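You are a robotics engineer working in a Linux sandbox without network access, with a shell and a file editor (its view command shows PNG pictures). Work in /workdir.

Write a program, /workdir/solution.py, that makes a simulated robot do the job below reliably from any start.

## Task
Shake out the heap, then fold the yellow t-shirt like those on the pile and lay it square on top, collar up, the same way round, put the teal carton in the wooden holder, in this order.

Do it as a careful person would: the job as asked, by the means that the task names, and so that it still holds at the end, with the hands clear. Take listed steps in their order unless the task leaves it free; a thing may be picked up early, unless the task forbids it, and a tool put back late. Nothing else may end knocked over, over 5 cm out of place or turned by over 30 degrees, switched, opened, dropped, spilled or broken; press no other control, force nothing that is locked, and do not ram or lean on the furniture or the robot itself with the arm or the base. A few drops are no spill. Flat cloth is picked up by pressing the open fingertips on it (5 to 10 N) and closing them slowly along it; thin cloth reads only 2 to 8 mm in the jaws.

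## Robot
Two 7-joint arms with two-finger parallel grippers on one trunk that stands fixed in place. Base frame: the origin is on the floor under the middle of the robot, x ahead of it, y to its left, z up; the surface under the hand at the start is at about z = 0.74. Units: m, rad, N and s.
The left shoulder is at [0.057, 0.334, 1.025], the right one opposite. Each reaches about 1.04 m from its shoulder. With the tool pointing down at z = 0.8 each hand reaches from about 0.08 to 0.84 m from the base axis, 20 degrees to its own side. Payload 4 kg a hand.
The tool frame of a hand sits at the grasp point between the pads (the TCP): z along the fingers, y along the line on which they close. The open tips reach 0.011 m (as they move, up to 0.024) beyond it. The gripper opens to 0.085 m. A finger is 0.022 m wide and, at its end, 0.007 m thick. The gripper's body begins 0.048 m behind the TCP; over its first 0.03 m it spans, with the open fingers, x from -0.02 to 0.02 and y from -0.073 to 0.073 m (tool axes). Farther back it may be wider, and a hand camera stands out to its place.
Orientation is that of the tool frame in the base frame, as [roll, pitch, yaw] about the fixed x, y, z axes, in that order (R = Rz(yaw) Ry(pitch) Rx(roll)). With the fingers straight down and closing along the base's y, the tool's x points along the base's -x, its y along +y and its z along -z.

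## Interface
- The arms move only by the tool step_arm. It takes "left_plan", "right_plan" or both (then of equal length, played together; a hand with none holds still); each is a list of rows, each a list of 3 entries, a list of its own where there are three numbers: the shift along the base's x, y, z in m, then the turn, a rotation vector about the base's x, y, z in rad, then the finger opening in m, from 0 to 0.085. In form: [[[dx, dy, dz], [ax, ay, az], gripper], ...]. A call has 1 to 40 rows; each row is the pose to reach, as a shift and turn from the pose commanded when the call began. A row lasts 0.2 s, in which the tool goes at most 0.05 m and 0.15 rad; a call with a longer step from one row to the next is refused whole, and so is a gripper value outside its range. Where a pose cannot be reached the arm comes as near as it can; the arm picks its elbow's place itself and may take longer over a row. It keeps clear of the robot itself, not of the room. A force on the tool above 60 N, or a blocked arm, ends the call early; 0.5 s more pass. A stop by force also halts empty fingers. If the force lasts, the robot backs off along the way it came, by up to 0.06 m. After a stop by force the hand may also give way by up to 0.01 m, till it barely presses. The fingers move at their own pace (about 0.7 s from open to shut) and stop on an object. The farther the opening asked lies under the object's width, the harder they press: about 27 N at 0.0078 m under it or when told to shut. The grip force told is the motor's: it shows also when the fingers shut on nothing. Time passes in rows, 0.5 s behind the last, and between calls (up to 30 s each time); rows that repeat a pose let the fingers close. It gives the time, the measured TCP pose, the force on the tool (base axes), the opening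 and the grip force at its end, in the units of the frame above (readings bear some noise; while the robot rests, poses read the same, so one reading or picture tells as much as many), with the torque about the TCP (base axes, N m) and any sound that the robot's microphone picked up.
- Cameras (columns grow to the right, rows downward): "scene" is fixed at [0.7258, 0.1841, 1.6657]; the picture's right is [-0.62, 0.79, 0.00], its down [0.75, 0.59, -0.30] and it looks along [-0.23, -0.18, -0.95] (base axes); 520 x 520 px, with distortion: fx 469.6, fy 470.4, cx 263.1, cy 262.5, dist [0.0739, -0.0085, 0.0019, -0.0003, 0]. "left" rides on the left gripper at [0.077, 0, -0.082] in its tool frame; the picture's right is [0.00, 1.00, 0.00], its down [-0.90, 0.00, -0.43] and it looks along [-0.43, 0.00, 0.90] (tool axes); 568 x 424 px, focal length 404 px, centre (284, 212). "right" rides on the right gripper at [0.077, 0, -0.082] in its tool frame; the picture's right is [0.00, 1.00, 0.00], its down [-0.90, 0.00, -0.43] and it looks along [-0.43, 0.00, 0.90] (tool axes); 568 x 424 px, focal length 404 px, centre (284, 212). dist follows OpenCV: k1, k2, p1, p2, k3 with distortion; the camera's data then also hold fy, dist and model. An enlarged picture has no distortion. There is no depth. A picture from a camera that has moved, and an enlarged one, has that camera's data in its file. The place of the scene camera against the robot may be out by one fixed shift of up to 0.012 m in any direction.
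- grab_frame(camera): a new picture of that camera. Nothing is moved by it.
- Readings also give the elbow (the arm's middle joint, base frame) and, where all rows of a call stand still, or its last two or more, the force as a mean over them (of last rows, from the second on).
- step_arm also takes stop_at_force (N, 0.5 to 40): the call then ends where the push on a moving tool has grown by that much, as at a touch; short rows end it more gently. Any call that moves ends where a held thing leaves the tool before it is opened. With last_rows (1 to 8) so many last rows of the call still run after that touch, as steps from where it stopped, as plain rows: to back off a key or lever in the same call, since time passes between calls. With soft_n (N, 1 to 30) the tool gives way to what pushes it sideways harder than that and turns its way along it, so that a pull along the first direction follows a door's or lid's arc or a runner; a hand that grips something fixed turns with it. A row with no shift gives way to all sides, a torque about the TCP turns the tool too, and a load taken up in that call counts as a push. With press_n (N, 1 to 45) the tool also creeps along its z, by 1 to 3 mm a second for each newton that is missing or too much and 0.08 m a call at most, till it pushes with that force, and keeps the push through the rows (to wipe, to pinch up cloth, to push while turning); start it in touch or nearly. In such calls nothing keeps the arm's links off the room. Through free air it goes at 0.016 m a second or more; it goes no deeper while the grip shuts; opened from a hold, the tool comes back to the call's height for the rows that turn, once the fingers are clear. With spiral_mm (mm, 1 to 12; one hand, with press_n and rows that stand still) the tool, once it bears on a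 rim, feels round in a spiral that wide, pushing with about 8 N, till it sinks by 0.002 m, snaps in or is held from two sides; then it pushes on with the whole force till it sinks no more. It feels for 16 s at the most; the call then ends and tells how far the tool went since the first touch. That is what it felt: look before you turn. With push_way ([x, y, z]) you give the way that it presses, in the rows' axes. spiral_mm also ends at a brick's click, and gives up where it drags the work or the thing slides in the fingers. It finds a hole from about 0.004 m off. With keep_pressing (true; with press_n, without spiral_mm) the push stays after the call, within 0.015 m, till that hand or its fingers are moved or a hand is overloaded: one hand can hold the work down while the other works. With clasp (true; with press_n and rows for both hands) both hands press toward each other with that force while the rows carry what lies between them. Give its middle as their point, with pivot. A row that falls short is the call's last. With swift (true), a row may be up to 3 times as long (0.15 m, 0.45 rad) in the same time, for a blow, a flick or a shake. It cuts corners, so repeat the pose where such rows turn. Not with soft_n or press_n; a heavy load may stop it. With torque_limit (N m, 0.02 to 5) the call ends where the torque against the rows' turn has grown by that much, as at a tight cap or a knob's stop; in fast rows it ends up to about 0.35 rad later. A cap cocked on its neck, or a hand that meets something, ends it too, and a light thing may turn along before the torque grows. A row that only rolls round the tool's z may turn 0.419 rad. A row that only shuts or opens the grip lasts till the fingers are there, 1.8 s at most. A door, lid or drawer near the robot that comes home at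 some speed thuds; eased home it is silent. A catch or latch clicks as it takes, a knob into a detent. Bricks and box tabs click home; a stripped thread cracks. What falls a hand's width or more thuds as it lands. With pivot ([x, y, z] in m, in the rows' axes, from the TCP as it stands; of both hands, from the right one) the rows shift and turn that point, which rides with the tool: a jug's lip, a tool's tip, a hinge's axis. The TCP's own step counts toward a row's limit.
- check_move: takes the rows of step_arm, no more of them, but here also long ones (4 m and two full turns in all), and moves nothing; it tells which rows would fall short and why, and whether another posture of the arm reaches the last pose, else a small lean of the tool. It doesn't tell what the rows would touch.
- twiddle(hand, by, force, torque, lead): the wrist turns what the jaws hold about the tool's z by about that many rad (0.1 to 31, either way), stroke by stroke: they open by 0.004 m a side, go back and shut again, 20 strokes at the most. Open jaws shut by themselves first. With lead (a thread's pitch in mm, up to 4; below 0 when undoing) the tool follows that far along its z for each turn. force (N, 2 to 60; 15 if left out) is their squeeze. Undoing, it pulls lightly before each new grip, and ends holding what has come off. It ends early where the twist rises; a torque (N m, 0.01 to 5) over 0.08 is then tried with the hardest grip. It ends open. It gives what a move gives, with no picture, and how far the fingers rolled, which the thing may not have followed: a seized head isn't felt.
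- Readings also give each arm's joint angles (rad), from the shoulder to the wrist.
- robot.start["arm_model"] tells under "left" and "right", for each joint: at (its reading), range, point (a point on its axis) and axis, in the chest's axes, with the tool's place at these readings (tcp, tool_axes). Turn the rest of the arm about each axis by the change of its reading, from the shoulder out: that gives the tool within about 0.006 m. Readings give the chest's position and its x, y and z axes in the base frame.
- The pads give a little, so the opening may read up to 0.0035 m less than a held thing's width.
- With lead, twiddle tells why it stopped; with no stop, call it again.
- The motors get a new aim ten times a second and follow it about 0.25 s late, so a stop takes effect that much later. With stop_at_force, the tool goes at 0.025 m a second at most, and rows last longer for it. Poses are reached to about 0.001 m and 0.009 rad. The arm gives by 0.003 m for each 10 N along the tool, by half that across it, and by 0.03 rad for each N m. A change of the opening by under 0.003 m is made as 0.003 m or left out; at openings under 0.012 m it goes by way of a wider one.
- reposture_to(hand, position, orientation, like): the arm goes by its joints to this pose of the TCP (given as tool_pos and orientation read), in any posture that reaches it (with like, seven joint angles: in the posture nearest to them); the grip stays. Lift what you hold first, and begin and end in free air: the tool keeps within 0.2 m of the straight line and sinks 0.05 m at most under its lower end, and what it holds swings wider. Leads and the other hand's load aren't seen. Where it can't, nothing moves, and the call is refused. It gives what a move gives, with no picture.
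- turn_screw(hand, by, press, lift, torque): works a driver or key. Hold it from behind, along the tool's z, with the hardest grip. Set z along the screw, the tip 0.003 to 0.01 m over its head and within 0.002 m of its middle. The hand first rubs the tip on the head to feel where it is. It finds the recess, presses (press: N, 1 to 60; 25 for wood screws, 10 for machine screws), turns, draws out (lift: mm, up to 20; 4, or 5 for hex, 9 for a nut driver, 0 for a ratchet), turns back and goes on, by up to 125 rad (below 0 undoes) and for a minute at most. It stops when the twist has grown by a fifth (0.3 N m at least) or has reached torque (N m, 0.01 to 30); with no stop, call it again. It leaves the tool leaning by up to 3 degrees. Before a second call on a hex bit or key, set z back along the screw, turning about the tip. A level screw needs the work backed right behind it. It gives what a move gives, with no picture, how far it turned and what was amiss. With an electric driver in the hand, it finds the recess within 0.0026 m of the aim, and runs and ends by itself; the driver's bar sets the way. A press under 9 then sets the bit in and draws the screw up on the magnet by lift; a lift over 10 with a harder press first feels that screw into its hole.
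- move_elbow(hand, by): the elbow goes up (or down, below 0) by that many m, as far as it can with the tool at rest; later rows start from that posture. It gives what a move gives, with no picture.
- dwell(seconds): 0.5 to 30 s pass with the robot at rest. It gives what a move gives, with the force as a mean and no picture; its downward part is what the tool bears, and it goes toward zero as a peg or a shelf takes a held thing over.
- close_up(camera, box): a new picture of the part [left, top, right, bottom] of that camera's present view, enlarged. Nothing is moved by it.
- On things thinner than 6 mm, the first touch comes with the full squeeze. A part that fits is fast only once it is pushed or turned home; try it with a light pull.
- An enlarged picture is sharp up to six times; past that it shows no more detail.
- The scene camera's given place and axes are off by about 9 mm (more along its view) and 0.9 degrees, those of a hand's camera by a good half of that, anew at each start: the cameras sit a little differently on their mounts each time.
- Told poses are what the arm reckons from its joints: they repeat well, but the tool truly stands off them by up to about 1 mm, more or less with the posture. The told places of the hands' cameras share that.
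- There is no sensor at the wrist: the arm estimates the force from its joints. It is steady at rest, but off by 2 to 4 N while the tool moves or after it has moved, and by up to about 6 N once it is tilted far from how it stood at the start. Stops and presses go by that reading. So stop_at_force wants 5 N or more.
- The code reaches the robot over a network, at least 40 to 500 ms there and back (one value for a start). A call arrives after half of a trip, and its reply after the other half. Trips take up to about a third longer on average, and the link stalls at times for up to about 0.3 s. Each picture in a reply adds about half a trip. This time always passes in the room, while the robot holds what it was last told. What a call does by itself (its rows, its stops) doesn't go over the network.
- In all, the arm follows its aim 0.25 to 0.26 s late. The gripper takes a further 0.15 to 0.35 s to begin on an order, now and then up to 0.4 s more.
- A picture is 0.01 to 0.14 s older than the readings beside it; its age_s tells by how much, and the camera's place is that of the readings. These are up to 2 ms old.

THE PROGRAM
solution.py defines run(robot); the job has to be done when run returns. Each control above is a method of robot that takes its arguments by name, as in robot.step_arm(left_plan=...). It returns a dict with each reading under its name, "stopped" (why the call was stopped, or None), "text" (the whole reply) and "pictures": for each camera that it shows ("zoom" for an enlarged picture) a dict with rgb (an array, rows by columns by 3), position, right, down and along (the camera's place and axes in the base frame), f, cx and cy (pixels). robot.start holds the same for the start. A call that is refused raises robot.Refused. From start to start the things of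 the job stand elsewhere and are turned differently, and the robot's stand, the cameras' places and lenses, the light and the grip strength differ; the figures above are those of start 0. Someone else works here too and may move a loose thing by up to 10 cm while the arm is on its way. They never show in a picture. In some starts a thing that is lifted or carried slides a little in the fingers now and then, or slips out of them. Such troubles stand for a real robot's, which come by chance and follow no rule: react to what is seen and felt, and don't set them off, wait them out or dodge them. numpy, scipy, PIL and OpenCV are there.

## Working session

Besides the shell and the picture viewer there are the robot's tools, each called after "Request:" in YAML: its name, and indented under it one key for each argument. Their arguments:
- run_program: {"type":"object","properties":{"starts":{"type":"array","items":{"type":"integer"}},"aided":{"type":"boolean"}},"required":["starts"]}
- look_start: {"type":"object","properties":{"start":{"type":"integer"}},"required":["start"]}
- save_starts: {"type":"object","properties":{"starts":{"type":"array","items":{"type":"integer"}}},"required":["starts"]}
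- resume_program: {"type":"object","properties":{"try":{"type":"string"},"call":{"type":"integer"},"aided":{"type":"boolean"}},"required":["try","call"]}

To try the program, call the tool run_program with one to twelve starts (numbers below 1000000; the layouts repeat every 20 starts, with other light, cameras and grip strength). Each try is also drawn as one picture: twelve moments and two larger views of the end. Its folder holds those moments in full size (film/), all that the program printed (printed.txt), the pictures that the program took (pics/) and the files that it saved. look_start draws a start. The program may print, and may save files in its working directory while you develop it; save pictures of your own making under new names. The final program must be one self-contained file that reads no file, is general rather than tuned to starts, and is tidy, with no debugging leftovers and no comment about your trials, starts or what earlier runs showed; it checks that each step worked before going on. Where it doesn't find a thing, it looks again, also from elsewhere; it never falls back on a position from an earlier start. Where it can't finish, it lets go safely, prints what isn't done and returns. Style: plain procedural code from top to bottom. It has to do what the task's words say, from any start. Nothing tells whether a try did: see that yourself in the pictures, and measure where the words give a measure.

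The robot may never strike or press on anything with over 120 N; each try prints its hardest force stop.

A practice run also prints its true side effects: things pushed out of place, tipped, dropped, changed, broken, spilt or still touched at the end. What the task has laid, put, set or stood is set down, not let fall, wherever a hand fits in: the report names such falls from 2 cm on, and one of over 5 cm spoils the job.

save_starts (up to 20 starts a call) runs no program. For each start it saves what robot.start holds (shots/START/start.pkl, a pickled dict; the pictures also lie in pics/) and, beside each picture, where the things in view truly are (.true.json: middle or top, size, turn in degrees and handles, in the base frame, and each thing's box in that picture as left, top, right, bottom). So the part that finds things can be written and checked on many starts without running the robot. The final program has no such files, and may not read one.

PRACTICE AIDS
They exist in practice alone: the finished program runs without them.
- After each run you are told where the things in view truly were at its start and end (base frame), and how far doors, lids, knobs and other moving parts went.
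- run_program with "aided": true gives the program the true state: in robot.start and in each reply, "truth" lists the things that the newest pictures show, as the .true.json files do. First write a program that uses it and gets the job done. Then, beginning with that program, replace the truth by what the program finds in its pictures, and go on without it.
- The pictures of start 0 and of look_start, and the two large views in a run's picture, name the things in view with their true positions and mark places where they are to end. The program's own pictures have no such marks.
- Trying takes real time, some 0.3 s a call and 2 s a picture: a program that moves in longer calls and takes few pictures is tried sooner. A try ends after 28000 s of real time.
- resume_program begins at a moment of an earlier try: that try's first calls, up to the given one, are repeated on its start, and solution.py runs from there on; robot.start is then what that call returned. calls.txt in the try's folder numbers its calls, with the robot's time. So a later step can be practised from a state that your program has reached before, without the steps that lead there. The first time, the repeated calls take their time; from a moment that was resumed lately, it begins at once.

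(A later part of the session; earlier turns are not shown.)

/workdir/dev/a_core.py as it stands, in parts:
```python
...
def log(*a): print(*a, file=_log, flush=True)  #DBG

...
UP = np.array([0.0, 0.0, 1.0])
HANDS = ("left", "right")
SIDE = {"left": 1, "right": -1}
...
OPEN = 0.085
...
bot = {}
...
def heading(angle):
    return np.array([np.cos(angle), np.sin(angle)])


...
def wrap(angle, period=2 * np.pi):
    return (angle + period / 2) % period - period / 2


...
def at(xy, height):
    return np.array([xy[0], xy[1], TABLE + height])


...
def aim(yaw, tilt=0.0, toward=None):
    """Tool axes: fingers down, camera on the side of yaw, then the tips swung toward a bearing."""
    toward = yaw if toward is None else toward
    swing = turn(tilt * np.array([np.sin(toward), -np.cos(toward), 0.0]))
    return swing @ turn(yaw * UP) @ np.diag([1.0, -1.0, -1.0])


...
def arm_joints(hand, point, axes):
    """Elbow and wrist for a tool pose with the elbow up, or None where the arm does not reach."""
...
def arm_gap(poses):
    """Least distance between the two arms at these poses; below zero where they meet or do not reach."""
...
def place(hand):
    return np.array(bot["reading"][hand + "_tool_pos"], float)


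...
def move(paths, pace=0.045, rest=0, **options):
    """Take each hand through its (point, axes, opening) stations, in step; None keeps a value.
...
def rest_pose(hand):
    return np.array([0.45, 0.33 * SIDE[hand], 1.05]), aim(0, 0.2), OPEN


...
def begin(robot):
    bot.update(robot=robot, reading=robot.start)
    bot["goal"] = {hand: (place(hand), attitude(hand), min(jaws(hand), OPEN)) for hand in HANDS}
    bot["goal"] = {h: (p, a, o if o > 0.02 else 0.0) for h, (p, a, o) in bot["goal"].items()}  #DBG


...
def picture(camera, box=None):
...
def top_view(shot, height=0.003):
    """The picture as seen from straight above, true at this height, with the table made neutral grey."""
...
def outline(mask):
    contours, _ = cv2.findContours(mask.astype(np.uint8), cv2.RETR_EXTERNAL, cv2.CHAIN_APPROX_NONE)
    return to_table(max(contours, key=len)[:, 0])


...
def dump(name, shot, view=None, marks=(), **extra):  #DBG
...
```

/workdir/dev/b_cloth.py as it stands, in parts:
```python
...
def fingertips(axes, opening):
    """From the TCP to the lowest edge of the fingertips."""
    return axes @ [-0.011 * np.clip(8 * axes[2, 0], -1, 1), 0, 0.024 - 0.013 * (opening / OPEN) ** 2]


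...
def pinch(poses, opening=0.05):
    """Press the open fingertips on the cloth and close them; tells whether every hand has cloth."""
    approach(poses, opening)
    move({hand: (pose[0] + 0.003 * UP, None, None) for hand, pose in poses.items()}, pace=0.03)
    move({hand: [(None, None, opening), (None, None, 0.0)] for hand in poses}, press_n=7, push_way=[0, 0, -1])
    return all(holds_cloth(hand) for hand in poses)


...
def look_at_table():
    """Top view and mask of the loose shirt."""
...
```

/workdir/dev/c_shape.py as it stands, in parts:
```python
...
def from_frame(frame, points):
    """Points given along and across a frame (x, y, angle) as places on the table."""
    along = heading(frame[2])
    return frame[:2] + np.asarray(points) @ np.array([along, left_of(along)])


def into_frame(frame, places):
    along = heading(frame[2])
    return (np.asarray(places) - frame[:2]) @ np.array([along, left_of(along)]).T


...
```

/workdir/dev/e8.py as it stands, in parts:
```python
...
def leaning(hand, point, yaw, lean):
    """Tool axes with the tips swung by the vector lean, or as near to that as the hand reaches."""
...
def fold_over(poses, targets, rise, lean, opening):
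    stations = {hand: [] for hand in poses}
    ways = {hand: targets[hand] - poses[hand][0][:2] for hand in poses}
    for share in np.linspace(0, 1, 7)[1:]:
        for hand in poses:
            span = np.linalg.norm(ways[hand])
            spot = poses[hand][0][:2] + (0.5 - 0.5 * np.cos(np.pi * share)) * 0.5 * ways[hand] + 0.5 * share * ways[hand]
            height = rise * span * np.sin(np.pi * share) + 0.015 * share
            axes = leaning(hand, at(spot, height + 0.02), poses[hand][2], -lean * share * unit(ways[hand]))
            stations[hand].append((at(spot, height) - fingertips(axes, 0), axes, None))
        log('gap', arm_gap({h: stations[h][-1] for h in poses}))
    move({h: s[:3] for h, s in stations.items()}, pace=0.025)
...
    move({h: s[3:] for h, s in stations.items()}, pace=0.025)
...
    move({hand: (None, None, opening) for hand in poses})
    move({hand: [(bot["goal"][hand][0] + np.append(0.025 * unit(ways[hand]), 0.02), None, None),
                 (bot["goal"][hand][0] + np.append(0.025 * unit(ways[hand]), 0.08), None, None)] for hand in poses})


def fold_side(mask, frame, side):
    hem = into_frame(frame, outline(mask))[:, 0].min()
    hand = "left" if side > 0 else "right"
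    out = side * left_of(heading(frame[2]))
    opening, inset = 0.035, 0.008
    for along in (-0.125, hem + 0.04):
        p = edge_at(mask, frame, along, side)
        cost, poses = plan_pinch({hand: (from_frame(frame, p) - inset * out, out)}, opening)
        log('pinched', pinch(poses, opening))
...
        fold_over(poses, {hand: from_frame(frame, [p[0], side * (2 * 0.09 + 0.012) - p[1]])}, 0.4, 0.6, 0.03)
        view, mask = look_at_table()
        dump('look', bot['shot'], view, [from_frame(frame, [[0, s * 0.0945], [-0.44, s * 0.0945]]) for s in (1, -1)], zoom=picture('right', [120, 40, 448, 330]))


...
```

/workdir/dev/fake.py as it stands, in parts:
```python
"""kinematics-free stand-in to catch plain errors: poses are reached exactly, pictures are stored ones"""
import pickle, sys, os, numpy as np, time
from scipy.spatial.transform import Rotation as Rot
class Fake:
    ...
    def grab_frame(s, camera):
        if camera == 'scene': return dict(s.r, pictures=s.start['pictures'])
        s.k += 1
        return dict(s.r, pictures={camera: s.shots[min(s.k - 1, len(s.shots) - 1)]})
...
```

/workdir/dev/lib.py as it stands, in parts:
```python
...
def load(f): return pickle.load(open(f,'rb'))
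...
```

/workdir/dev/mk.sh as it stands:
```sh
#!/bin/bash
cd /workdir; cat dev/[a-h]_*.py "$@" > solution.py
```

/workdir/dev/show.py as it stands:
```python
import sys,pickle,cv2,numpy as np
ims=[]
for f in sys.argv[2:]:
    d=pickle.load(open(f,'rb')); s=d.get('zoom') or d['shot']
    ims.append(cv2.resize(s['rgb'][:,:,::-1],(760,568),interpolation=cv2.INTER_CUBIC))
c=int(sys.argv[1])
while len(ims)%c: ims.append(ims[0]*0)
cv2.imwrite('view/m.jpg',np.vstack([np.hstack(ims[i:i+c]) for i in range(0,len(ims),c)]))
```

View /workdir/view/m.jpg

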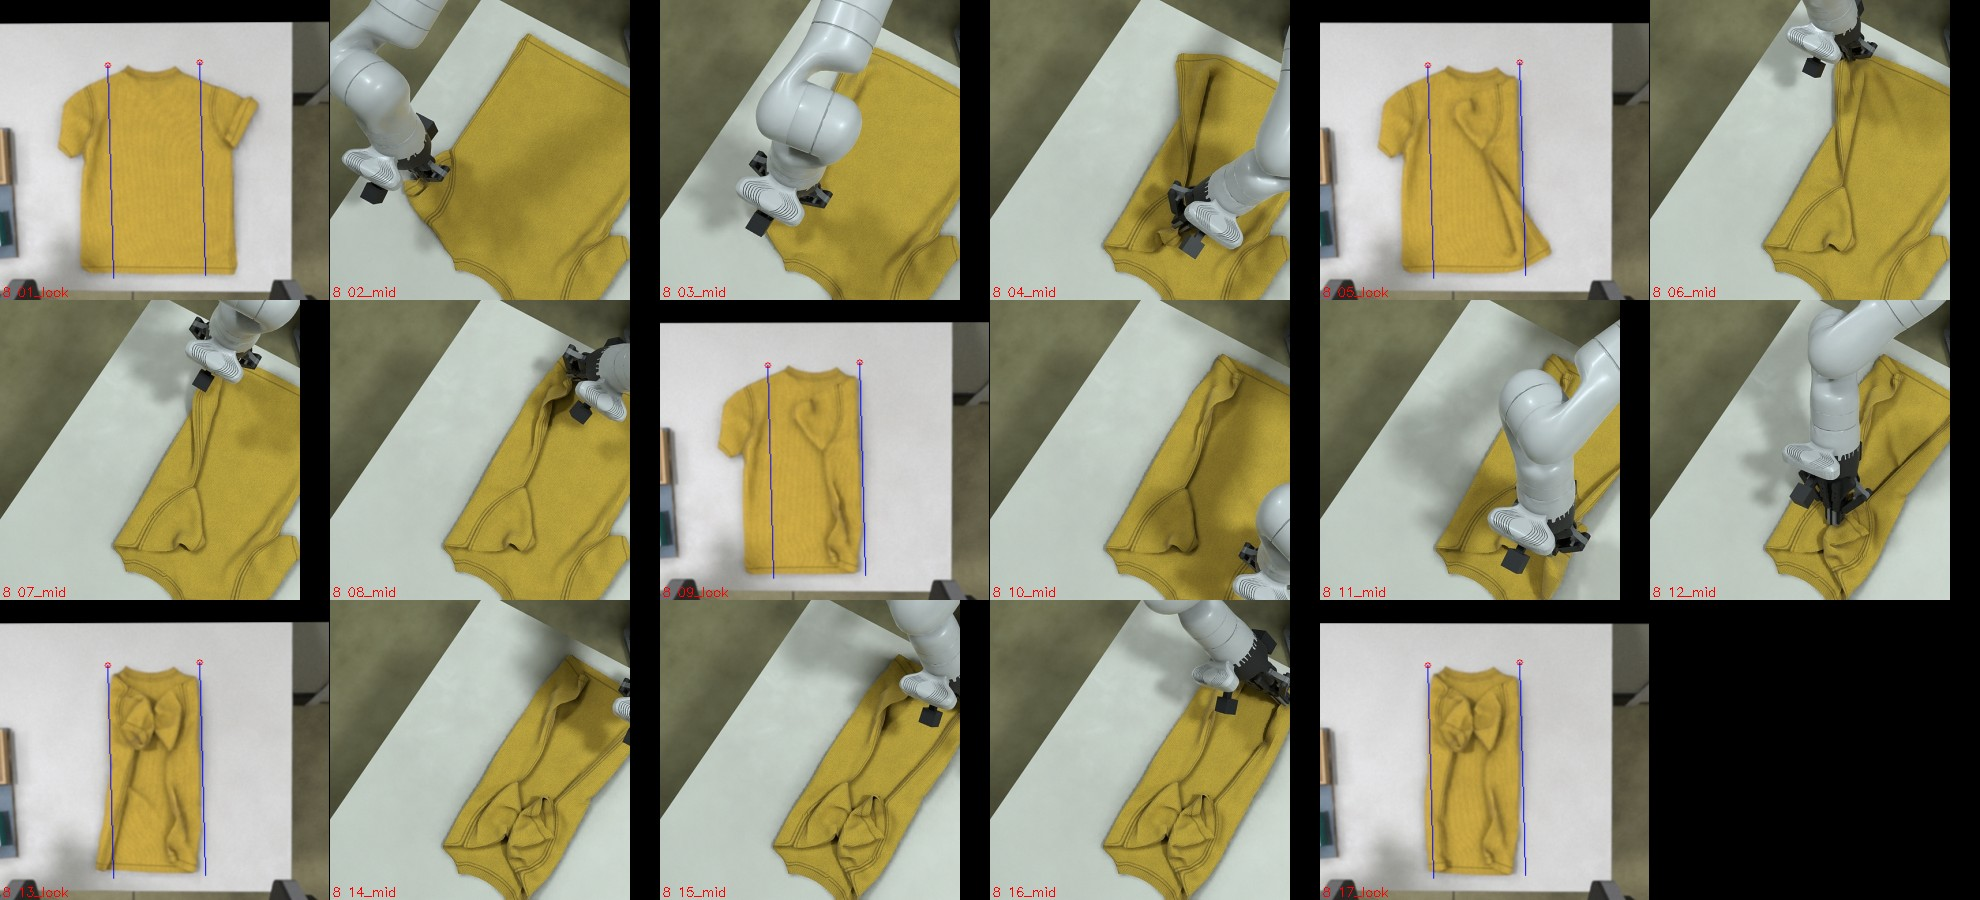

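```bash
cd /workdir; python3 dev/show.py 2 runs/010_start8/09_look.pkl runs/010_start8/17_look.pkl; tail -4 runs/010_start8/calls.txt; grep DUMP runs/010_start8/log.txt | tail -1; python3 - <<'E'
import pickle
s=pickle.load(open('shots/0/start.pkl','rb'))
for h in ('left','right'): print([j['range'] for j in s['arm_model'][h]['joints']] if 'joints' in s['arm_model'][h] else s['arm_model'][h])
E
```

```text
109 251.3 s step_arm
110 254.7 s step_arm
111 255.1 s grab_frame
112 255.7 s close_up
DUMP 17_look {'own_corners': [[0.503, -0.09, 0.755], [0.494, -0.01, 0.76], [0.781, -0.019, 0.754], [0.815, -0.039, 0.75]], 'neck': [0.9, -0.05, 0.742], 'lies_open': 0.53, 'top_z': 0.788}
{'at': [-0.65136, 0.4372, -1.16745, 1.46067, 0.40108, 1.5036, 2.6337], 'range': [[-3.05433, 3.05433], [-2.19911, 2.19911], [-3.05433, 3.05433], [0.03491, 2.53073], [-3.05433, 3.05433], [-2.04204, 2.04204], [-3.05433, 3.05433]], 'point': [[0.06, 0.33, -0.1284], [0.0567, 0.3343, 0.0], [0.1237, 0.3933, 0.1906], [0.1919, 0.4421, 0.3837], [0.371, 0.3359, 0.3725], [0.4633, 0.2845, 0.3655], [0.4634, 0.2842, 0.198]], 'axis': [[0.0, 0.0, -1.0], [-0.6062, 0.7953, 0.0], [0.3367, 0.2567, 0.9059], [0.4247, 0.8173, -0.3894], [0.8723, -0.4845, -0.0657], [0.4856, 0.8742, 0.0001], [0.0013, -0.0006, -1.0]], 'slides': [False, False, False, False, False, False, False], 'tcp': [0.4636, 0.2841, 0.056], 'tool_axes': [[-1.0, -0.0008, -0.0013], [-0.0008, 1.0, -0.0006], [0.0013, -0.0006, -1.0]]}
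{'at': [-0.40544, 0.57072, -1.06064, 1.50203, 0.50283, 1.3624, 2.4494], 'range': [[-3.05433, 3.05433], [-2.19911, 2.19911], [-3.05433, 3.05433], [0.03491, 2.53073], [-3.05433, 3.05433], [-2.04204, 2.04204], [-3.05433, 3.05433]], 'point': [[0.06, -0.33, -0.1284], [0.0579, -0.3349, 0.0], [0.1598, -0.3856, 0.177], [0.2612, -0.4257, 0.3571], [0.4153, -0.291, 0.3173], [0.4951, -0.2248, 0.2955], [0.4952, -0.2246, 0.1281]], 'axis': [[0.0, 0.0, 1.0], [0.3944, 0.9189, 0.0], [-0.4964, 0.2131, -0.8415], [-0.4822, 0.7384, 0.4714], [-0.7542, -0.6236, 0.2054], [-0.6373, 0.7706, -0.0004], [-0.0014, -0.0007, 1.0]], 'slides': [False, False, False, False, False, False, False], 'tcp': [0.4954, -0.2245, -0.014], 'tool_axes': [[-1.0, 0.0012, -0.0014], [0.0012, 1.0, 0.0007], [0.0014, 0.0007, -1.0]]}
```

View /workdir/view/m.jpg

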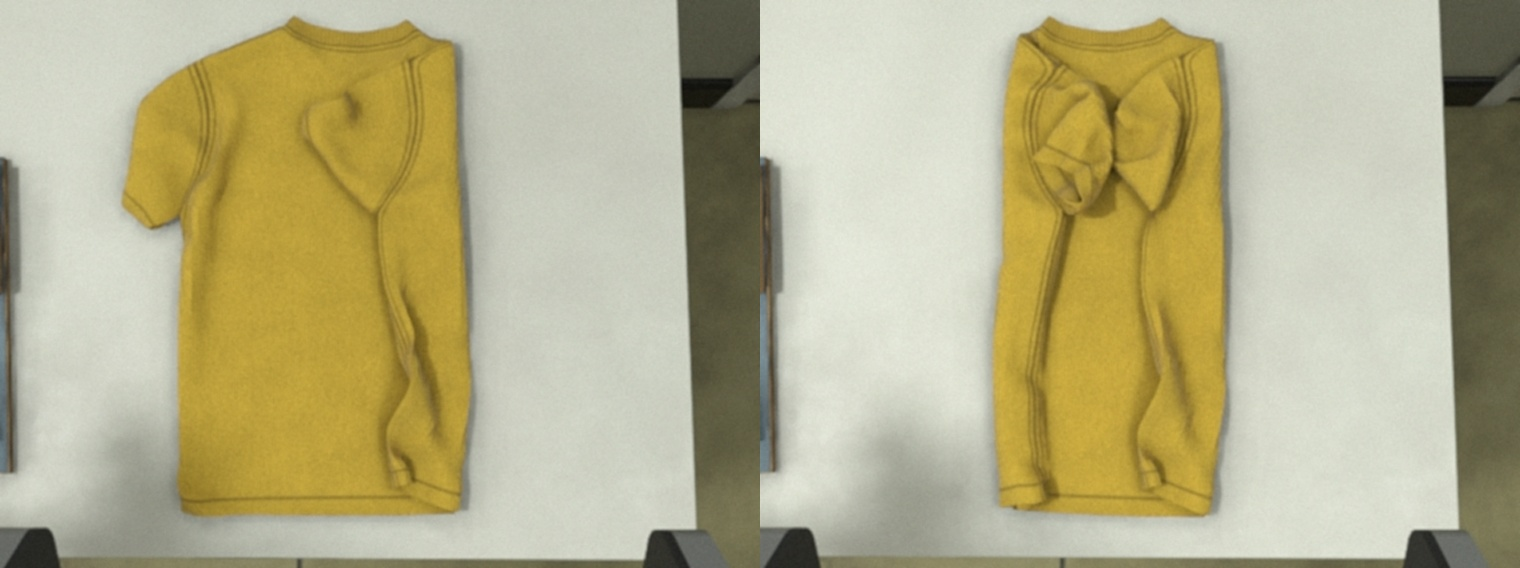

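```bash
cd /workdir; python3 - <<'E'
s=open('dev/e8.py').read()
a=s.index('def fold_side')
s=s[:a].replace("    dump('mid', picture('scene', [20, 150, 280, 410]))\n","    dump('mid', picture('scene', [30, 150, 330, 450]))\n")+'''
def look(marks=()):
    view, mask = look_at_table()
    dump('look', bot['shot'], view, marks, zoom=picture('right', [120, 40, 448, 330]))
    return mask


def strip_frame(mask):
    (c, size, ang) = cv2.minAreaRect(outline(mask).astype(np.float32))
    ang = wrap(np.radians(ang), np.pi / 2)
    pts = into_frame(np.array([*c, ang]), outline(mask))
    frame = np.append(from_frame(np.array([*c, ang]), [pts[:, 0].max(), 0]), ang)
    return frame, np.ptp(pts[:, 0]), np.ptp(pts[:, 1])


def run(robot):
    begin(robot)
    mask = look()
    frame, length, width = strip_frame(mask)
    log(frame, length, width)
    opening, inset = 0.04, 0.01
    poses = {}
    for hand in HANDS:
        yaw = frame[2] + SIDE[hand] * np.pi / 2
        axes = aim(yaw, -0.3)
        poses[hand] = at(from_frame(frame, [-length + inset, SIDE[hand] * 0.068]), 0) - fingertips(axes, opening), axes, yaw
    log('gap', arm_gap(poses))
    log('pinched', pinch(poses, opening))
    dump('mid', picture('scene', [30, 150, 330, 450]))
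    stations = {hand: [] for hand in HANDS}
    start, end = -length + inset, length - 2 * 0.225 - 0.025
    for share in np.linspace(0, 1, 9)[1:]:
        along = start + (end - start) * (0.25 - 0.25 * np.cos(np.pi * share) + 0.5 * share)
        height = 0.36 * (end - start) * np.sin(np.pi * share) + 0.03 * share
        for hand in HANDS:
            spot = from_frame(frame, [along, SIDE[hand] * 0.068])
            axes = leaning(hand, at(spot, height + 0.01), poses[hand][2], -0.4 * heading(poses[hand][2]))
            stations[hand].append((at(spot, height) - fingertips(axes, 0), axes, None))
        log('gap', arm_gap({h: stations[h][-1] for h in poses}), axes[:, 2])
    move({h: s[:4] for h, s in stations.items()}, pace=0.03)
    dump('mid', picture('scene', [30, 150, 330, 450]))
    move({h: s[4:] for h, s in stations.items()}, pace=0.03)
    dump('mid', picture('scene', [30, 150, 330, 450]))
    move({hand: (None, None, 0.035) for hand in HANDS})
    move({hand: (bot['goal'][hand][0] + [0, 0.04 * SIDE[hand], 0.07], leaning(hand, bot['goal'][hand][0] + [0, 0.04 * SIDE[hand], 0.07], poses[hand][2], -0.4 * heading(poses[hand][2])), None) for hand in HANDS})
    mask = look()
    frame, length, width = strip_frame(mask)
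    log(frame, length, width)
'''
open('dev/e9.py','w').write(s)
E
dev/mk.sh dev/e9.py; python3 dev/fake.py runs/010_start8/17_look.pkl; cut -c1-100 /tmp/fake/log.txt
```

```text
ok 0.15321731567382812
  l t=3.1 w0 [0.45 0.33 1.05] e0.000 r0.00 0.085 [0.0, 0.0, 0.0] [-0.7, 0.4, -1.2, 1.5, 0.4, 1.5, 2.
  r t=3.1 w0 [ 0.53 -0.08  1.3 ] e0.000 r0.00 0.085 [0.0, 0.0, 0.0] [-0.4, 0.6, -1.1, 1.5, 0.5, 1.4,
DUMP 01_look 
[ 0.898 -0.053  0.   ] 0.42400000000000004 0.18999999999999995
gap 0.07746602520782367
  l t=5.4 w0 [0.484 0.011 0.843] e0.000 r0.00 0.04 [0.0, 0.0, 0.0] [-0.7, 0.4, -1.2, 1.5, 0.4, 1.5, 
  r t=5.4 w0 [ 0.484 -0.117  0.843] e0.000 r0.00 0.04 [0.0, 0.0, 0.0] [-0.4, 0.6, -1.1, 1.5, 0.5, 1.
  l t=6.5 w0 [0.484 0.011 0.766] e0.000 r0.00 0.04 [0.0, 0.0, 0.0] [-0.7, 0.4, -1.2, 1.5, 0.4, 1.5, 
  r t=6.5 w0 [ 0.484 -0.117  0.766] e0.000 r0.00 0.04 [0.0, 0.0, 0.0] [-0.4, 0.6, -1.1, 1.5, 0.5, 1.
  l t=7.4 w0 [0.484 0.011 0.766] e0.000 r0.00 0.003 [0.0, 0.0, 0.0] [-0.7, 0.4, -1.2, 1.5, 0.4, 1.5,
  r t=7.4 w0 [ 0.484 -0.117  0.766] e0.000 r0.00 0.003 [0.0, 0.0, 0.0] [-0.4, 0.6, -1.1, 1.5, 0.5, 1
pinched True
gap 0.08442873856275177 [-6.26232456e-17  3.89418342e-01 -9.21060994e-01]
gap 0.08442873856275177 [-6.26232456e-17  3.89418342e-01 -9.21060994e-01]
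gap 0.08442873856275177 [-6.26232456e-17  3.89418342e-01 -9.21060994e-01]
gap 0.08442873856275177 [-6.26232456e-17  3.89418342e-01 -9.21060994e-01]
gap 0.08442873856275177 [-6.26232456e-17  3.89418342e-01 -9.21060994e-01]
gap 0.08674776671601456 [ 0.09278762  0.41490735 -0.90512007]
gap 0.08824415856285031 [ 0.1848183   0.43595043 -0.88078909]
gap 0.08957245794194352 [ 0.27472366  0.45383029 -0.84768212]
  l t=10.1 w0 [0.666 0.014 0.914] e0.002 r0.00 0.003 [0.0, 0.0, 0.0] [-0.7, 0.4, -1.2, 1.5, 0.4, 1.5
  r t=10.1 w0 [ 0.666 -0.12   0.914] e0.002 r0.00 0.003 [0.0, 0.0, 0.0] [-0.4, 0.6, -1.1, 1.5, 0.5, 
  l t=12.2 w0 [0.839 0.017 0.797] e0.002 r0.00 0.003 [0.0, 0.0, 0.0] [-0.7, 0.4, -1.2, 1.5, 0.4, 1.5
  r t=12.2 w0 [ 0.84  -0.122  0.797] e0.002 r0.00 0.003 [0.0, 0.0, 0.0] [-0.4, 0.6, -1.1, 1.5, 0.5, 
  l t=12.9 w0 [0.839 0.017 0.797] e0.002 r0.00 0.035 [0.0, 0.0, 0.0] [-0.7, 0.4, -1.2, 1.5, 0.4, 1.5
  r t=12.9 w0 [ 0.84  -0.122  0.797] e0.002 r0.00 0.035 [0.0, 0.0, 0.0] [-0.4, 0.6, -1.1, 1.5, 0.5, 
  l t=13.8 w0 [0.839 0.057 0.867] e0.002 r0.00 0.035 [0.0, 0.0, 0.0] [-0.7, 0.4, -1.2, 1.5, 0.4, 1.5
  r t=13.8 w0 [ 0.84  -0.162  0.867] e0.002 r0.00 0.035 [0.0, 0.0, 0.0] [-0.4, 0.6, -1.1, 1.5, 0.5, 
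  l t=15.9 w0 [0.45  0.33  1.052] e0.002 r0.00 0.085 [0.0, 0.0, 0.0] [-0.7, 0.4, -1.2, 1.5, 0.4, 1.5
  r t=15.9 w0 [ 0.53  -0.08   1.302] e0.002 r0.00 0.085 [0.0, 0.0, 0.0] [-0.4, 0.6, -1.1, 1.5, 0.5, 
DUMP 05_look 
[ 0.898 -0.053  0.   ] 0.42400000000000004 0.18999999999999995
```

Request:
resume_program:
  try: "010_start8"
  call: 110
  aided: true

```text
start 8: the program ran to its end; ended at 279 s after 16 calls; force stops 0; side effects: none; picture: runs/011_start8/film.png
truly, at the start (base frame, m): yellow t-shirt middle [0.674, 0.067, 0.772], its own corners (two of the hem, then the upper outer ends) [[0.67, 0.146, 0.741], [0.679, 0.074, 0.741], [0.576, 0.018, 0.741], [0.751, 0.122, 0.741]], the middle of its top edge [0.652, -0.017, 0.745], 20% lying open; teal carton middle [0.571, 0.261, 0.763], turned -82.0 degrees; wooden holder top [0.715, 0.271, 0.753], turned -86.0 degrees; folded yellow t-shirt middle [0.629, 0.428, 0.78], turned -85.0 degrees; pile board middle [0.637, 0.388, 0.753], turned -86.0 degrees; folded yellow t-shirt middle [0.641, 0.435, 0.759], turned -87.0 degrees
truly, at the end (base frame, m): yellow t-shirt middle [0.774, -0.061, 0.755], its own corners (two of the hem, then the upper outer ends) [[0.863, -0.076, 0.757], [0.853, -0.006, 0.779], [0.775, -0.017, 0.752], [0.807, -0.04, 0.747]], the middle of its top edge [0.891, -0.054, 0.742], 28% lying open; teal carton middle [0.571, 0.261, 0.763], turned -82.0 degrees; wooden holder top [0.715, 0.271, 0.753], turned -86.0 degrees; folded yellow t-shirt middle [0.629, 0.428, 0.78], turned -85.0 degrees; folded yellow t-shirt middle [0.641, 0.435, 0.759], turned -87.0 degrees; pile board middle [0.637, 0.388, 0.753], turned -86.0 degrees
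```

```bash
cd /workdir; python3 dev/grid.py 011 'look|mid' 400; cut -c1-230 runs/011_start8/log.txt | grep -v gap; tail -3 runs/011_start8/calls.txt
```

```text
  l t=256.0 w1 [0.451 0.331 1.05 ] e0.001 r0.01 0.0852 [-1.7, -1.5, -1.1] [0.4, 0.1, 0.5, 1.8, -0.0, 1.1, 0.0] 
  r t=256.0 w1 [ 0.531 -0.08   1.3  ] e0.001 r0.00 0.0852 [-0.3, 0.2, -0.1] [1.3, 0.4, 1.2, 0.9, -0.3, 1.6, -0.3] 
DUMP 01_look {'own_corners': [[0.503, -0.09, 0.755], [0.494, -0.01, 0.76], [0.781, -0.019, 0.754], [0.815, -0.039, 0.75]], 'neck': [0.9, -0.05, 0.742], 'lies_open': 0.53, 'top_z': 0.788}
[ 0.898 -0.053  0.   ] 0.42400000000000004 0.18999999999999995
  l t=260.5 w2 [0.485 0.012 0.843] e0.002 r0.00 0.0396 [-0.2, -0.9, -3.2] [1.0, 0.8, 0.8, 1.7, -1.0, 1.0, -1.3] 
  r t=260.5 w2 [ 0.484 -0.117  0.844] e0.001 r0.01 0.0404 [-0.5, -1.6, 0.5] [0.9, 0.8, 1.1, 1.8, -1.1, 1.2, -1.0] 
  l t=262.0 w2 [0.485 0.011 0.768] e0.002 r0.01 0.04 [-1.0, -1.4, 1.6] [0.9, 0.9, 0.7, 1.8, -1.2, 0.9, -1.1] 
  r t=262.0 w2 [ 0.484 -0.117  0.768] e0.001 r0.00 0.0408 [0.7, -1.1, 5.3] [0.9, 0.9, 1.0, 1.9, -1.3, 1.1, -0.8] 
  l t=264.2 w8 [0.487 0.011 0.769] e0.004 r0.02 0.0028 [1.5, -0.3, 5.8] [0.9, 0.9, 0.7, 1.8, -1.2, 0.9, -1.1] 
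  r t=264.2 w8 [ 0.486 -0.117  0.769] e0.003 r0.01 0.0028 [1.6, -1.7, 7.0] [0.9, 0.9, 1.0, 1.9, -1.3, 1.1, -0.8] 
pinched True
  l t=268.0 w19 [0.663 0.014 0.908] e0.004 r0.01 0.0024 [-0.6, -0.3, -1.4] [0.6, 1.0, 0.7, 1.0, -1.0, 1.4, -1.5] 
  r t=268.0 w19 [ 0.664 -0.12   0.911] e0.002 r0.01 0.0028 [-1.5, -2.4, 0.5] [0.5, 1.0, 1.0, 1.1, -1.2, 1.5, -1.2] 
  l t=271.5 w18 [0.839 0.017 0.796] e0.001 r0.01 0.0024 [-1.4, 0.3, -1.5] [0.4, 1.3, 0.6, 0.6, -1.2, 1.0, -1.4] 
  r t=271.5 w18 [ 0.838 -0.122  0.795] e0.002 r0.00 0.0028 [0.1, -0.2, 0.5] [0.3, 1.3, 0.8, 0.7, -1.4, 1.2, -1.2] 
  l t=273.7 w8 [0.839 0.018 0.795] e0.000 r0.01 0.0356 [-0.4, 1.5, -1.1] [0.4, 1.3, 0.6, 0.6, -1.2, 1.0, -1.4] 
  r t=273.7 w8 [ 0.838 -0.122  0.794] e0.002 r0.01 0.0348 [0.0, -0.2, 0.5] [0.3, 1.3, 0.8, 0.7, -1.4, 1.2, -1.2] 
  l t=275.0 w5 [0.839 0.058 0.866] e0.001 r0.01 0.0356 [0.7, 0.2, -1.1] [0.3, 1.2, 0.6, 0.6, -1.2, 1.1, -1.4] 
  r t=275.0 w5 [ 0.838 -0.161  0.864] e0.003 r0.00 0.0348 [0.0, -0.1, 0.4] [0.3, 1.2, 0.9, 0.6, -1.4, 1.3, -1.3] 
  l t=277.9 w3 [0.45 0.33 1.05] e0.001 r0.00 0.0852 [-2.6, -0.2, -1.4] [0.4, 0.1, 0.5, 1.8, -0.0, 1.1, 0.0] 
  r t=277.9 w3 [ 0.528 -0.08   1.299] e0.002 r0.01 0.0852 [0.5, -0.2, 0.9] [1.4, 0.4, 1.3, 0.9, -0.3, 1.6, -0.3] 
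DUMP 05_look {'own_corners': [[0.863, -0.076, 0.757], [0.853, -0.006, 0.779], [0.775, -0.017, 0.752], [0.807, -0.04, 0.747]], 'neck': [0.891, -0.054, 0.742], 'lies_open': 0.28, 'top_z': 0.79}
[ 0.892      -0.05500001  0.        ] 0.21599999999999997 0.18999999999999995
124 277.9 s step_arm
125 278.3 s grab_frame
126 279.0 s close_up
```

View /workdir/view/m.jpg

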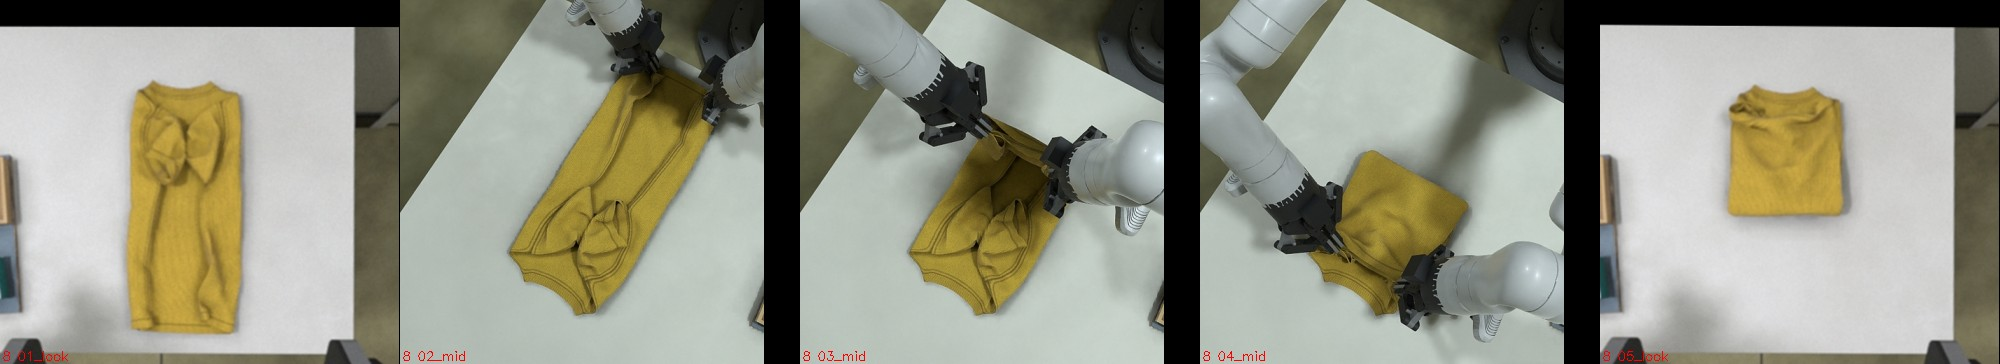

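```bash
cd /workdir; python3 - <<'E'
s=open('dev/e9.py').read()
a=s.index('def run')
s=s[:a]+'''
def side_view():
    dump('mid', picture('right'))


def run(robot):
    begin(robot)
    mask = look()
    pile = max((t for t in robot.grab_frame(camera='scene')['truth'] if t['name'].startswith('folded')), key=lambda t: t['centre'][2])
    frame, length, width = strip_frame(mask)
    log(frame, length, width, pile)
    H = 'left'
    tilt, opening = 0.8, 0.06
    fwd = np.append(heading(frame[2]), 0)
    axes = aim(frame[2] + np.pi / 2, tilt, frame[2])
    def lower(axes, opening):
        return axes[:, 2] * (0.024 - 0.013 * (opening / OPEN) ** 2) - axes[:, 1] * np.sign(axes[2, 1]) * (opening / 2 + 0.007)
    edge = at(from_frame(frame, [-length, 0]), 0)
    p0 = edge - 0.02 * fwd - lower(axes, opening)
    move({H: [(p0 + [0, 0.1, 0.15], axes, opening), (p0 + 0.05 * UP, axes, opening)], 'right': [(np.array([0.5, -0.3, 1.1]), aim(0.3, 0.8), OPEN), (np.array([0.58, -0.28, 0.82]), aim(1.0, 1.35), OPEN)]}, pace=0.09)
    move({H: (p0 + 0.012 * UP, None, None)})
    move({H: (p0 - 0.01 * UP, None, None)}, pace=0.004, stop_at_force=5)
    z = place(H)[2]
    log('touch', z - p0[2])
    side_view()
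    p1 = place(H) + 0.045 * fwd + 0.0005 * UP
    move({H: (p1, None, None)}, pace=0.008)
    side_view()
    tip = p1 + lower(axes, opening)
    move({H: [(tip - lower(axes, o) + 0.001 * UP, None, o) for o in (0.045, 0.03, 0.015, 0.0)]}, rest=3)
    side_view()
    hold = place(H)
    up = aim(frame[2] + np.pi / 2, 0.3, frame[2] - 0.6)
    move({H: [(hold + 0.02 * fwd + 0.08 * UP, None, None), (hold + 0.06 * fwd + 0.16 * UP, aim(frame[2] + np.pi / 2, 0.6, frame[2] - 0.3), None)], 'right': (np.array([0.50, -0.33, 0.95]), aim(0.9, 1.45), OPEN)}, pace=0.03)
    side_view()
    move({H: (np.array([0.68, 0.0, 1.04]), aim(np.pi / 2, 0), None)}, pace=0.03)
    side_view()
    move({H: [(None, aim(0, 0), None)]})
    side_view()
    yaw = np.radians(pile['yaw'] + 90)
    move({H: [(None, aim(yaw - np.pi / 2, 0), None)]})
    side_view()
    pf = np.array([*pile['centre'][:2], yaw]); top = 0.051
    def station(along, height, tilt):
        point = at(from_frame(pf, [along, 0]), top + height)
        for t in np.arange(tilt, 1.3, 0.05):
            if arm_joints(H, point, aim(yaw - np.pi / 2, t, yaw)): break
        return point, aim(yaw - np.pi / 2, t, yaw), None
    move({H: station(0.115, 0.26, 0), 'right': (np.array([0.55, 0.0, 1.0]), aim(1.2, 1.3), OPEN)}, pace=0.03)
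    side_view()
    dump('mid', picture('scene', [260, 260, 520, 520]))
    move({H: [station(0.105, 0.215, 0.2), station(0.05, 0.19, 0.4), station(-0.02, 0.145, 0.6)]}, pace=0.025)
    side_view()
    move({H: [station(-0.075, 0.08, 0.8), station(-0.112, 0.03, 0.9)]}, pace=0.025)
    side_view()
    move({H: (None, None, 0.03)})
    f2 = np.append(heading(yaw), 0)
    move({H: [(place(H) - 0.05 * f2 + 0.01 * UP, None, None), (place(H) - 0.06 * f2 + 0.1 * UP, None, None)]}, pace=0.02)
    side_view()
    move({H: (np.array([0.52, 0.42, 1.12]), aim(0, 0.55), OPEN), 'right': rest_pose('right')}, pace=0.09)
    shot = picture('left')
    dump('look', shot, top_view(shot, 0.06), [from_frame(pf, np.array([[1, 1], [1, -1], [-1, -1], [-1, 1], [1, 1]]) * [0.1145, 0.0945])], pile=1)
    dump('mid', shot)
'''
open('dev/e10.py','w').write(s)
E
sed -i "s/if camera == 'scene': return dict(s.r, pictures=s.start\['pictures'\])/if camera == 'scene': return dict(s.r, pictures=s.start['pictures'], truth=json.load(open(glob.glob('\/workdir\/shots\/0\/pics\/*scene.true.json')[0]))['things'])/; s/^import pickle, sys/import json, glob, pickle, sys/" dev/fake.py
dev/mk.sh dev/e10.py; python3 dev/fake.py runs/011_start8/05_look.pkl; cut -c1-60 /tmp/fake/log.txt | head -50
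```

```text
ok 0.2691457271575928
  l t=3.1 w0 [0.45 0.33 1.05] e0.000 r0.00 0.085 [0.0, 0.0, 
  r t=3.1 w0 [ 0.53 -0.08  1.3 ] e0.000 r0.00 0.085 [0.0, 0.
DUMP 01_look 
[ 0.892      -0.05500001  0.        ] 0.21599999999999997 0.
  l t=5.8 w0 [ 0.669 -0.055  0.829] e0.000 r0.00 0.06 [0.0, 
  r t=5.8 w0 [ 0.58 -0.28  0.82] e0.000 r0.00 0.085 [0.0, 0.
  l t=6.5 w0 [ 0.669 -0.055  0.791] e0.000 r0.00 0.06 [0.0, 
  l t=8.2 w0 [ 0.669 -0.055  0.789] e0.020 r0.00 0.06 [0.0, 
touch 0.009800000000000031
  l t=9.9 w0 [ 0.714 -0.055  0.789] e0.000 r0.00 0.06 [0.0, 
  l t=11.8 w0 [ 0.689 -0.055  0.773] e0.000 r0.00 0.003 [0.0
  l t=14.1 w0 [ 0.749 -0.055  0.933] e0.000 r0.00 0.003 [0.0
  r t=14.1 w0 [ 0.5  -0.33  0.95] e0.000 r0.00 0.085 [0.0, 0
  l t=15.6 w0 [0.68 0.   1.04] e0.000 r0.00 0.003 [0.0, 0.0,
  l t=18.5 w0 [0.68 0.   1.04] e0.000 r0.00 0.003 [0.0, 0.0,
  l t=21.4 w0 [0.68 0.   1.04] e0.000 r0.00 0.003 [0.0, 0.0,
  l t=24.9 w0 [0.775 0.436 1.051] e0.000 r0.00 0.003 [0.0, 0
  r t=24.9 w0 [0.55 0.   1.  ] e0.000 r0.00 0.085 [0.0, 0.0,
  l t=27.2 w0 [0.64  0.448 0.936] e0.000 r0.00 0.003 [0.0, 0
  l t=29.1 w0 [0.548 0.456 0.821] e0.000 r0.00 0.003 [0.0, 0
  l t=29.8 w0 [0.548 0.456 0.821] e0.000 r0.00 0.03 [0.0, 0.
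  l t=31.9 w0 [0.489 0.461 0.921] e0.000 r0.00 0.03 [0.0, 0.
  l t=33.8 w0 [0.52 0.42 1.12] e0.000 r0.00 0.085 [0.0, 0.0,
  r t=33.8 w0 [ 0.45 -0.33  1.05] e0.000 r0.00 0.085 [0.0, 0
DUMP 14_look 
```

Request:
resume_program:
  try: "011_start8"
  call: 124
  aided: true

```text
start 8: the program ran to its end; ended at 332 s after 32 calls; force stops 0; side effects: none; picture: runs/012_start8/film.png
truly, at the start (base frame, m): yellow t-shirt middle [0.674, 0.067, 0.772], its own corners (two of the hem, then the upper outer ends) [[0.67, 0.146, 0.741], [0.679, 0.074, 0.741], [0.576, 0.018, 0.741], [0.751, 0.122, 0.741]], the middle of its top edge [0.652, -0.017, 0.745], 20% lying open; teal carton middle [0.571, 0.261, 0.763], turned -82.0 degrees; wooden holder top [0.715, 0.271, 0.753], turned -86.0 degrees; folded yellow t-shirt middle [0.629, 0.428, 0.78], turned -85.0 degrees; pile board middle [0.637, 0.388, 0.753], turned -86.0 degrees; folded yellow t-shirt middle [0.641, 0.435, 0.759], turned -87.0 degrees
truly, at the end (base frame, m): yellow t-shirt middle [0.656, 0.429, 0.815], its own corners (two of the hem, then the upper outer ends) [[0.686, 0.446, 0.792], [0.706, 0.415, 0.793], [0.731, 0.355, 0.797], [0.703, 0.418, 0.814]], the middle of its top edge [0.747, 0.419, 0.786], 24% lying open; teal carton middle [0.571, 0.261, 0.763], turned -82.0 degrees; wooden holder top [0.715, 0.271, 0.753], turned -86.0 degrees; folded yellow t-shirt middle [0.629, 0.428, 0.78], turned -85.0 degrees; folded yellow t-shirt middle [0.641, 0.435, 0.759], turned -87.0 degrees; pile board middle [0.637, 0.388, 0.753], turned -86.0 degrees
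```

```bash
cd /workdir; python3 dev/grid.py 012 'look|mid' 400; cut -c1-200 runs/012_start8/log.txt | grep -v -e gap -e '^DUMP' -e '^  r'; tail -3 runs/012_start8/calls.txt
```

```text
  l t=279.1 w1 [0.45 0.33 1.05] e0.000 r0.00 0.0852 [-2.9, 0.3, -0.5] [0.4, 0.1, 0.5, 1.8, -0.0, 1.1, 0.0] 
[ 0.89       -0.05500001  0.        ] 0.21599999999999997 0.18999999999999995 {'name': 'folded yellow t-shirt', 'centre': [0.629, 0.428, 0.78], 'size': [0.189, 0.229, 0.021], 'yaw': -85.0, 'tilt': 0, 
  l t=287.2 w5 [ 0.668 -0.055  0.828] e0.000 r0.01 0.06 [-2.1, -0.5, 0.2] [1.3, 1.2, 1.1, 1.5, -1.1, 0.4, -1.6] 
  l t=288.5 w1 [ 0.668 -0.055  0.791] e0.000 r0.01 0.06 [-3.2, 2.0, -0.8] [1.3, 1.2, 1.0, 1.5, -1.2, 0.3, -1.6] 
  l t=290.5 w2 [ 0.668 -0.055  0.779] e0.010 r0.01 0.06 [-3.2, 0.7, 2.0] [1.3, 1.2, 1.0, 1.5, -1.2, 0.3, -1.6] stopped in row 5 (left hand): the force on the tool changed by as much as was asked; the 
touch 0.00024978734905667377
  l t=293.3 w5 [ 0.712 -0.054  0.779] e0.001 r0.00 0.06 [-3.1, -1.3, 1.1] [1.2, 1.3, 1.0, 1.4, -1.1, 0.3, -1.6] 
  l t=296.7 w14 [ 0.688 -0.055  0.764] e0.001 r0.01 0.0036 [-2.9, -0.8, 1.8] [1.2, 1.3, 1.0, 1.5, -1.2, 0.2, -1.6] 
  l t=300.3 w16 [ 0.748 -0.054  0.924] e0.001 r0.01 0.0036 [-2.1, 0.4, -1.0] [1.0, 1.0, 1.0, 1.1, -1.0, 0.8, -1.6] 
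  l t=303.4 w15 [ 0.697 -0.013  1.01 ] e0.037 r0.16 0.0036 [-1.9, 0.5, -3.8] [0.5, 1.1, 0.8, 0.0, -0.8, 1.8, -2.1] 
  l t=306.1 w10 [ 0.695 -0.013  1.01 ] e0.002 r1.39 0.0036 [-2.0, 0.1, -2.0] [0.5, 1.1, 0.9, 0.0, -0.9, 1.8, -1.9] 
  l t=309.3 w12 [ 0.693 -0.011  1.009] e0.005 r2.32 0.0036 [-0.2, 0.5, -2.3] [0.5, 1.1, 1.0, 0.0, -1.0, 1.8, -1.3] 
  l t=315.2 w27 [0.744 0.438 1.051] e0.001 r0.00 0.0036 [-0.8, 1.0, -1.4] [-0.0, 0.9, 0.6, 0.5, -0.5, 1.6, 1.8] 
  l t=319.2 w16 [0.609 0.426 0.937] e0.001 r0.01 0.0036 [-4.5, 1.3, -2.0] [0.0, 0.4, 0.3, 2.0, -0.8, 0.3, 2.4] 
  l t=323.0 w19 [0.541 0.421 0.853] e0.040 r0.28 0.0036 [-1.7, 0.1, 1.7] [-0.9, 1.0, -0.9, 2.5, -0.3, -1.1, 2.4] 
  l t=325.4 w12 [0.54  0.42  0.852] e0.002 r0.01 0.0296 [-2.9, 0.3, 0.9] [-0.9, 1.0, -0.9, 2.5, -0.3, -1.1, 2.4] 
  l t=326.6 w4 [0.54  0.421 0.853] e0.116 r0.00 0.0296 [-3.9, 0.0, 0.7] [-1.0, 1.1, -1.1, 2.5, -0.4, -1.2, 2.6] 
  l t=330.7 w9 [0.52  0.419 1.12 ] e0.001 r0.00 0.0848 [-2.5, -0.5, -1.4] [-1.4, 0.7, -1.9, 1.7, -2.2, -1.2, 2.6] 
154 327.0 s grab_frame
155 330.7 s step_arm
156 331.1 s grab_frame
```

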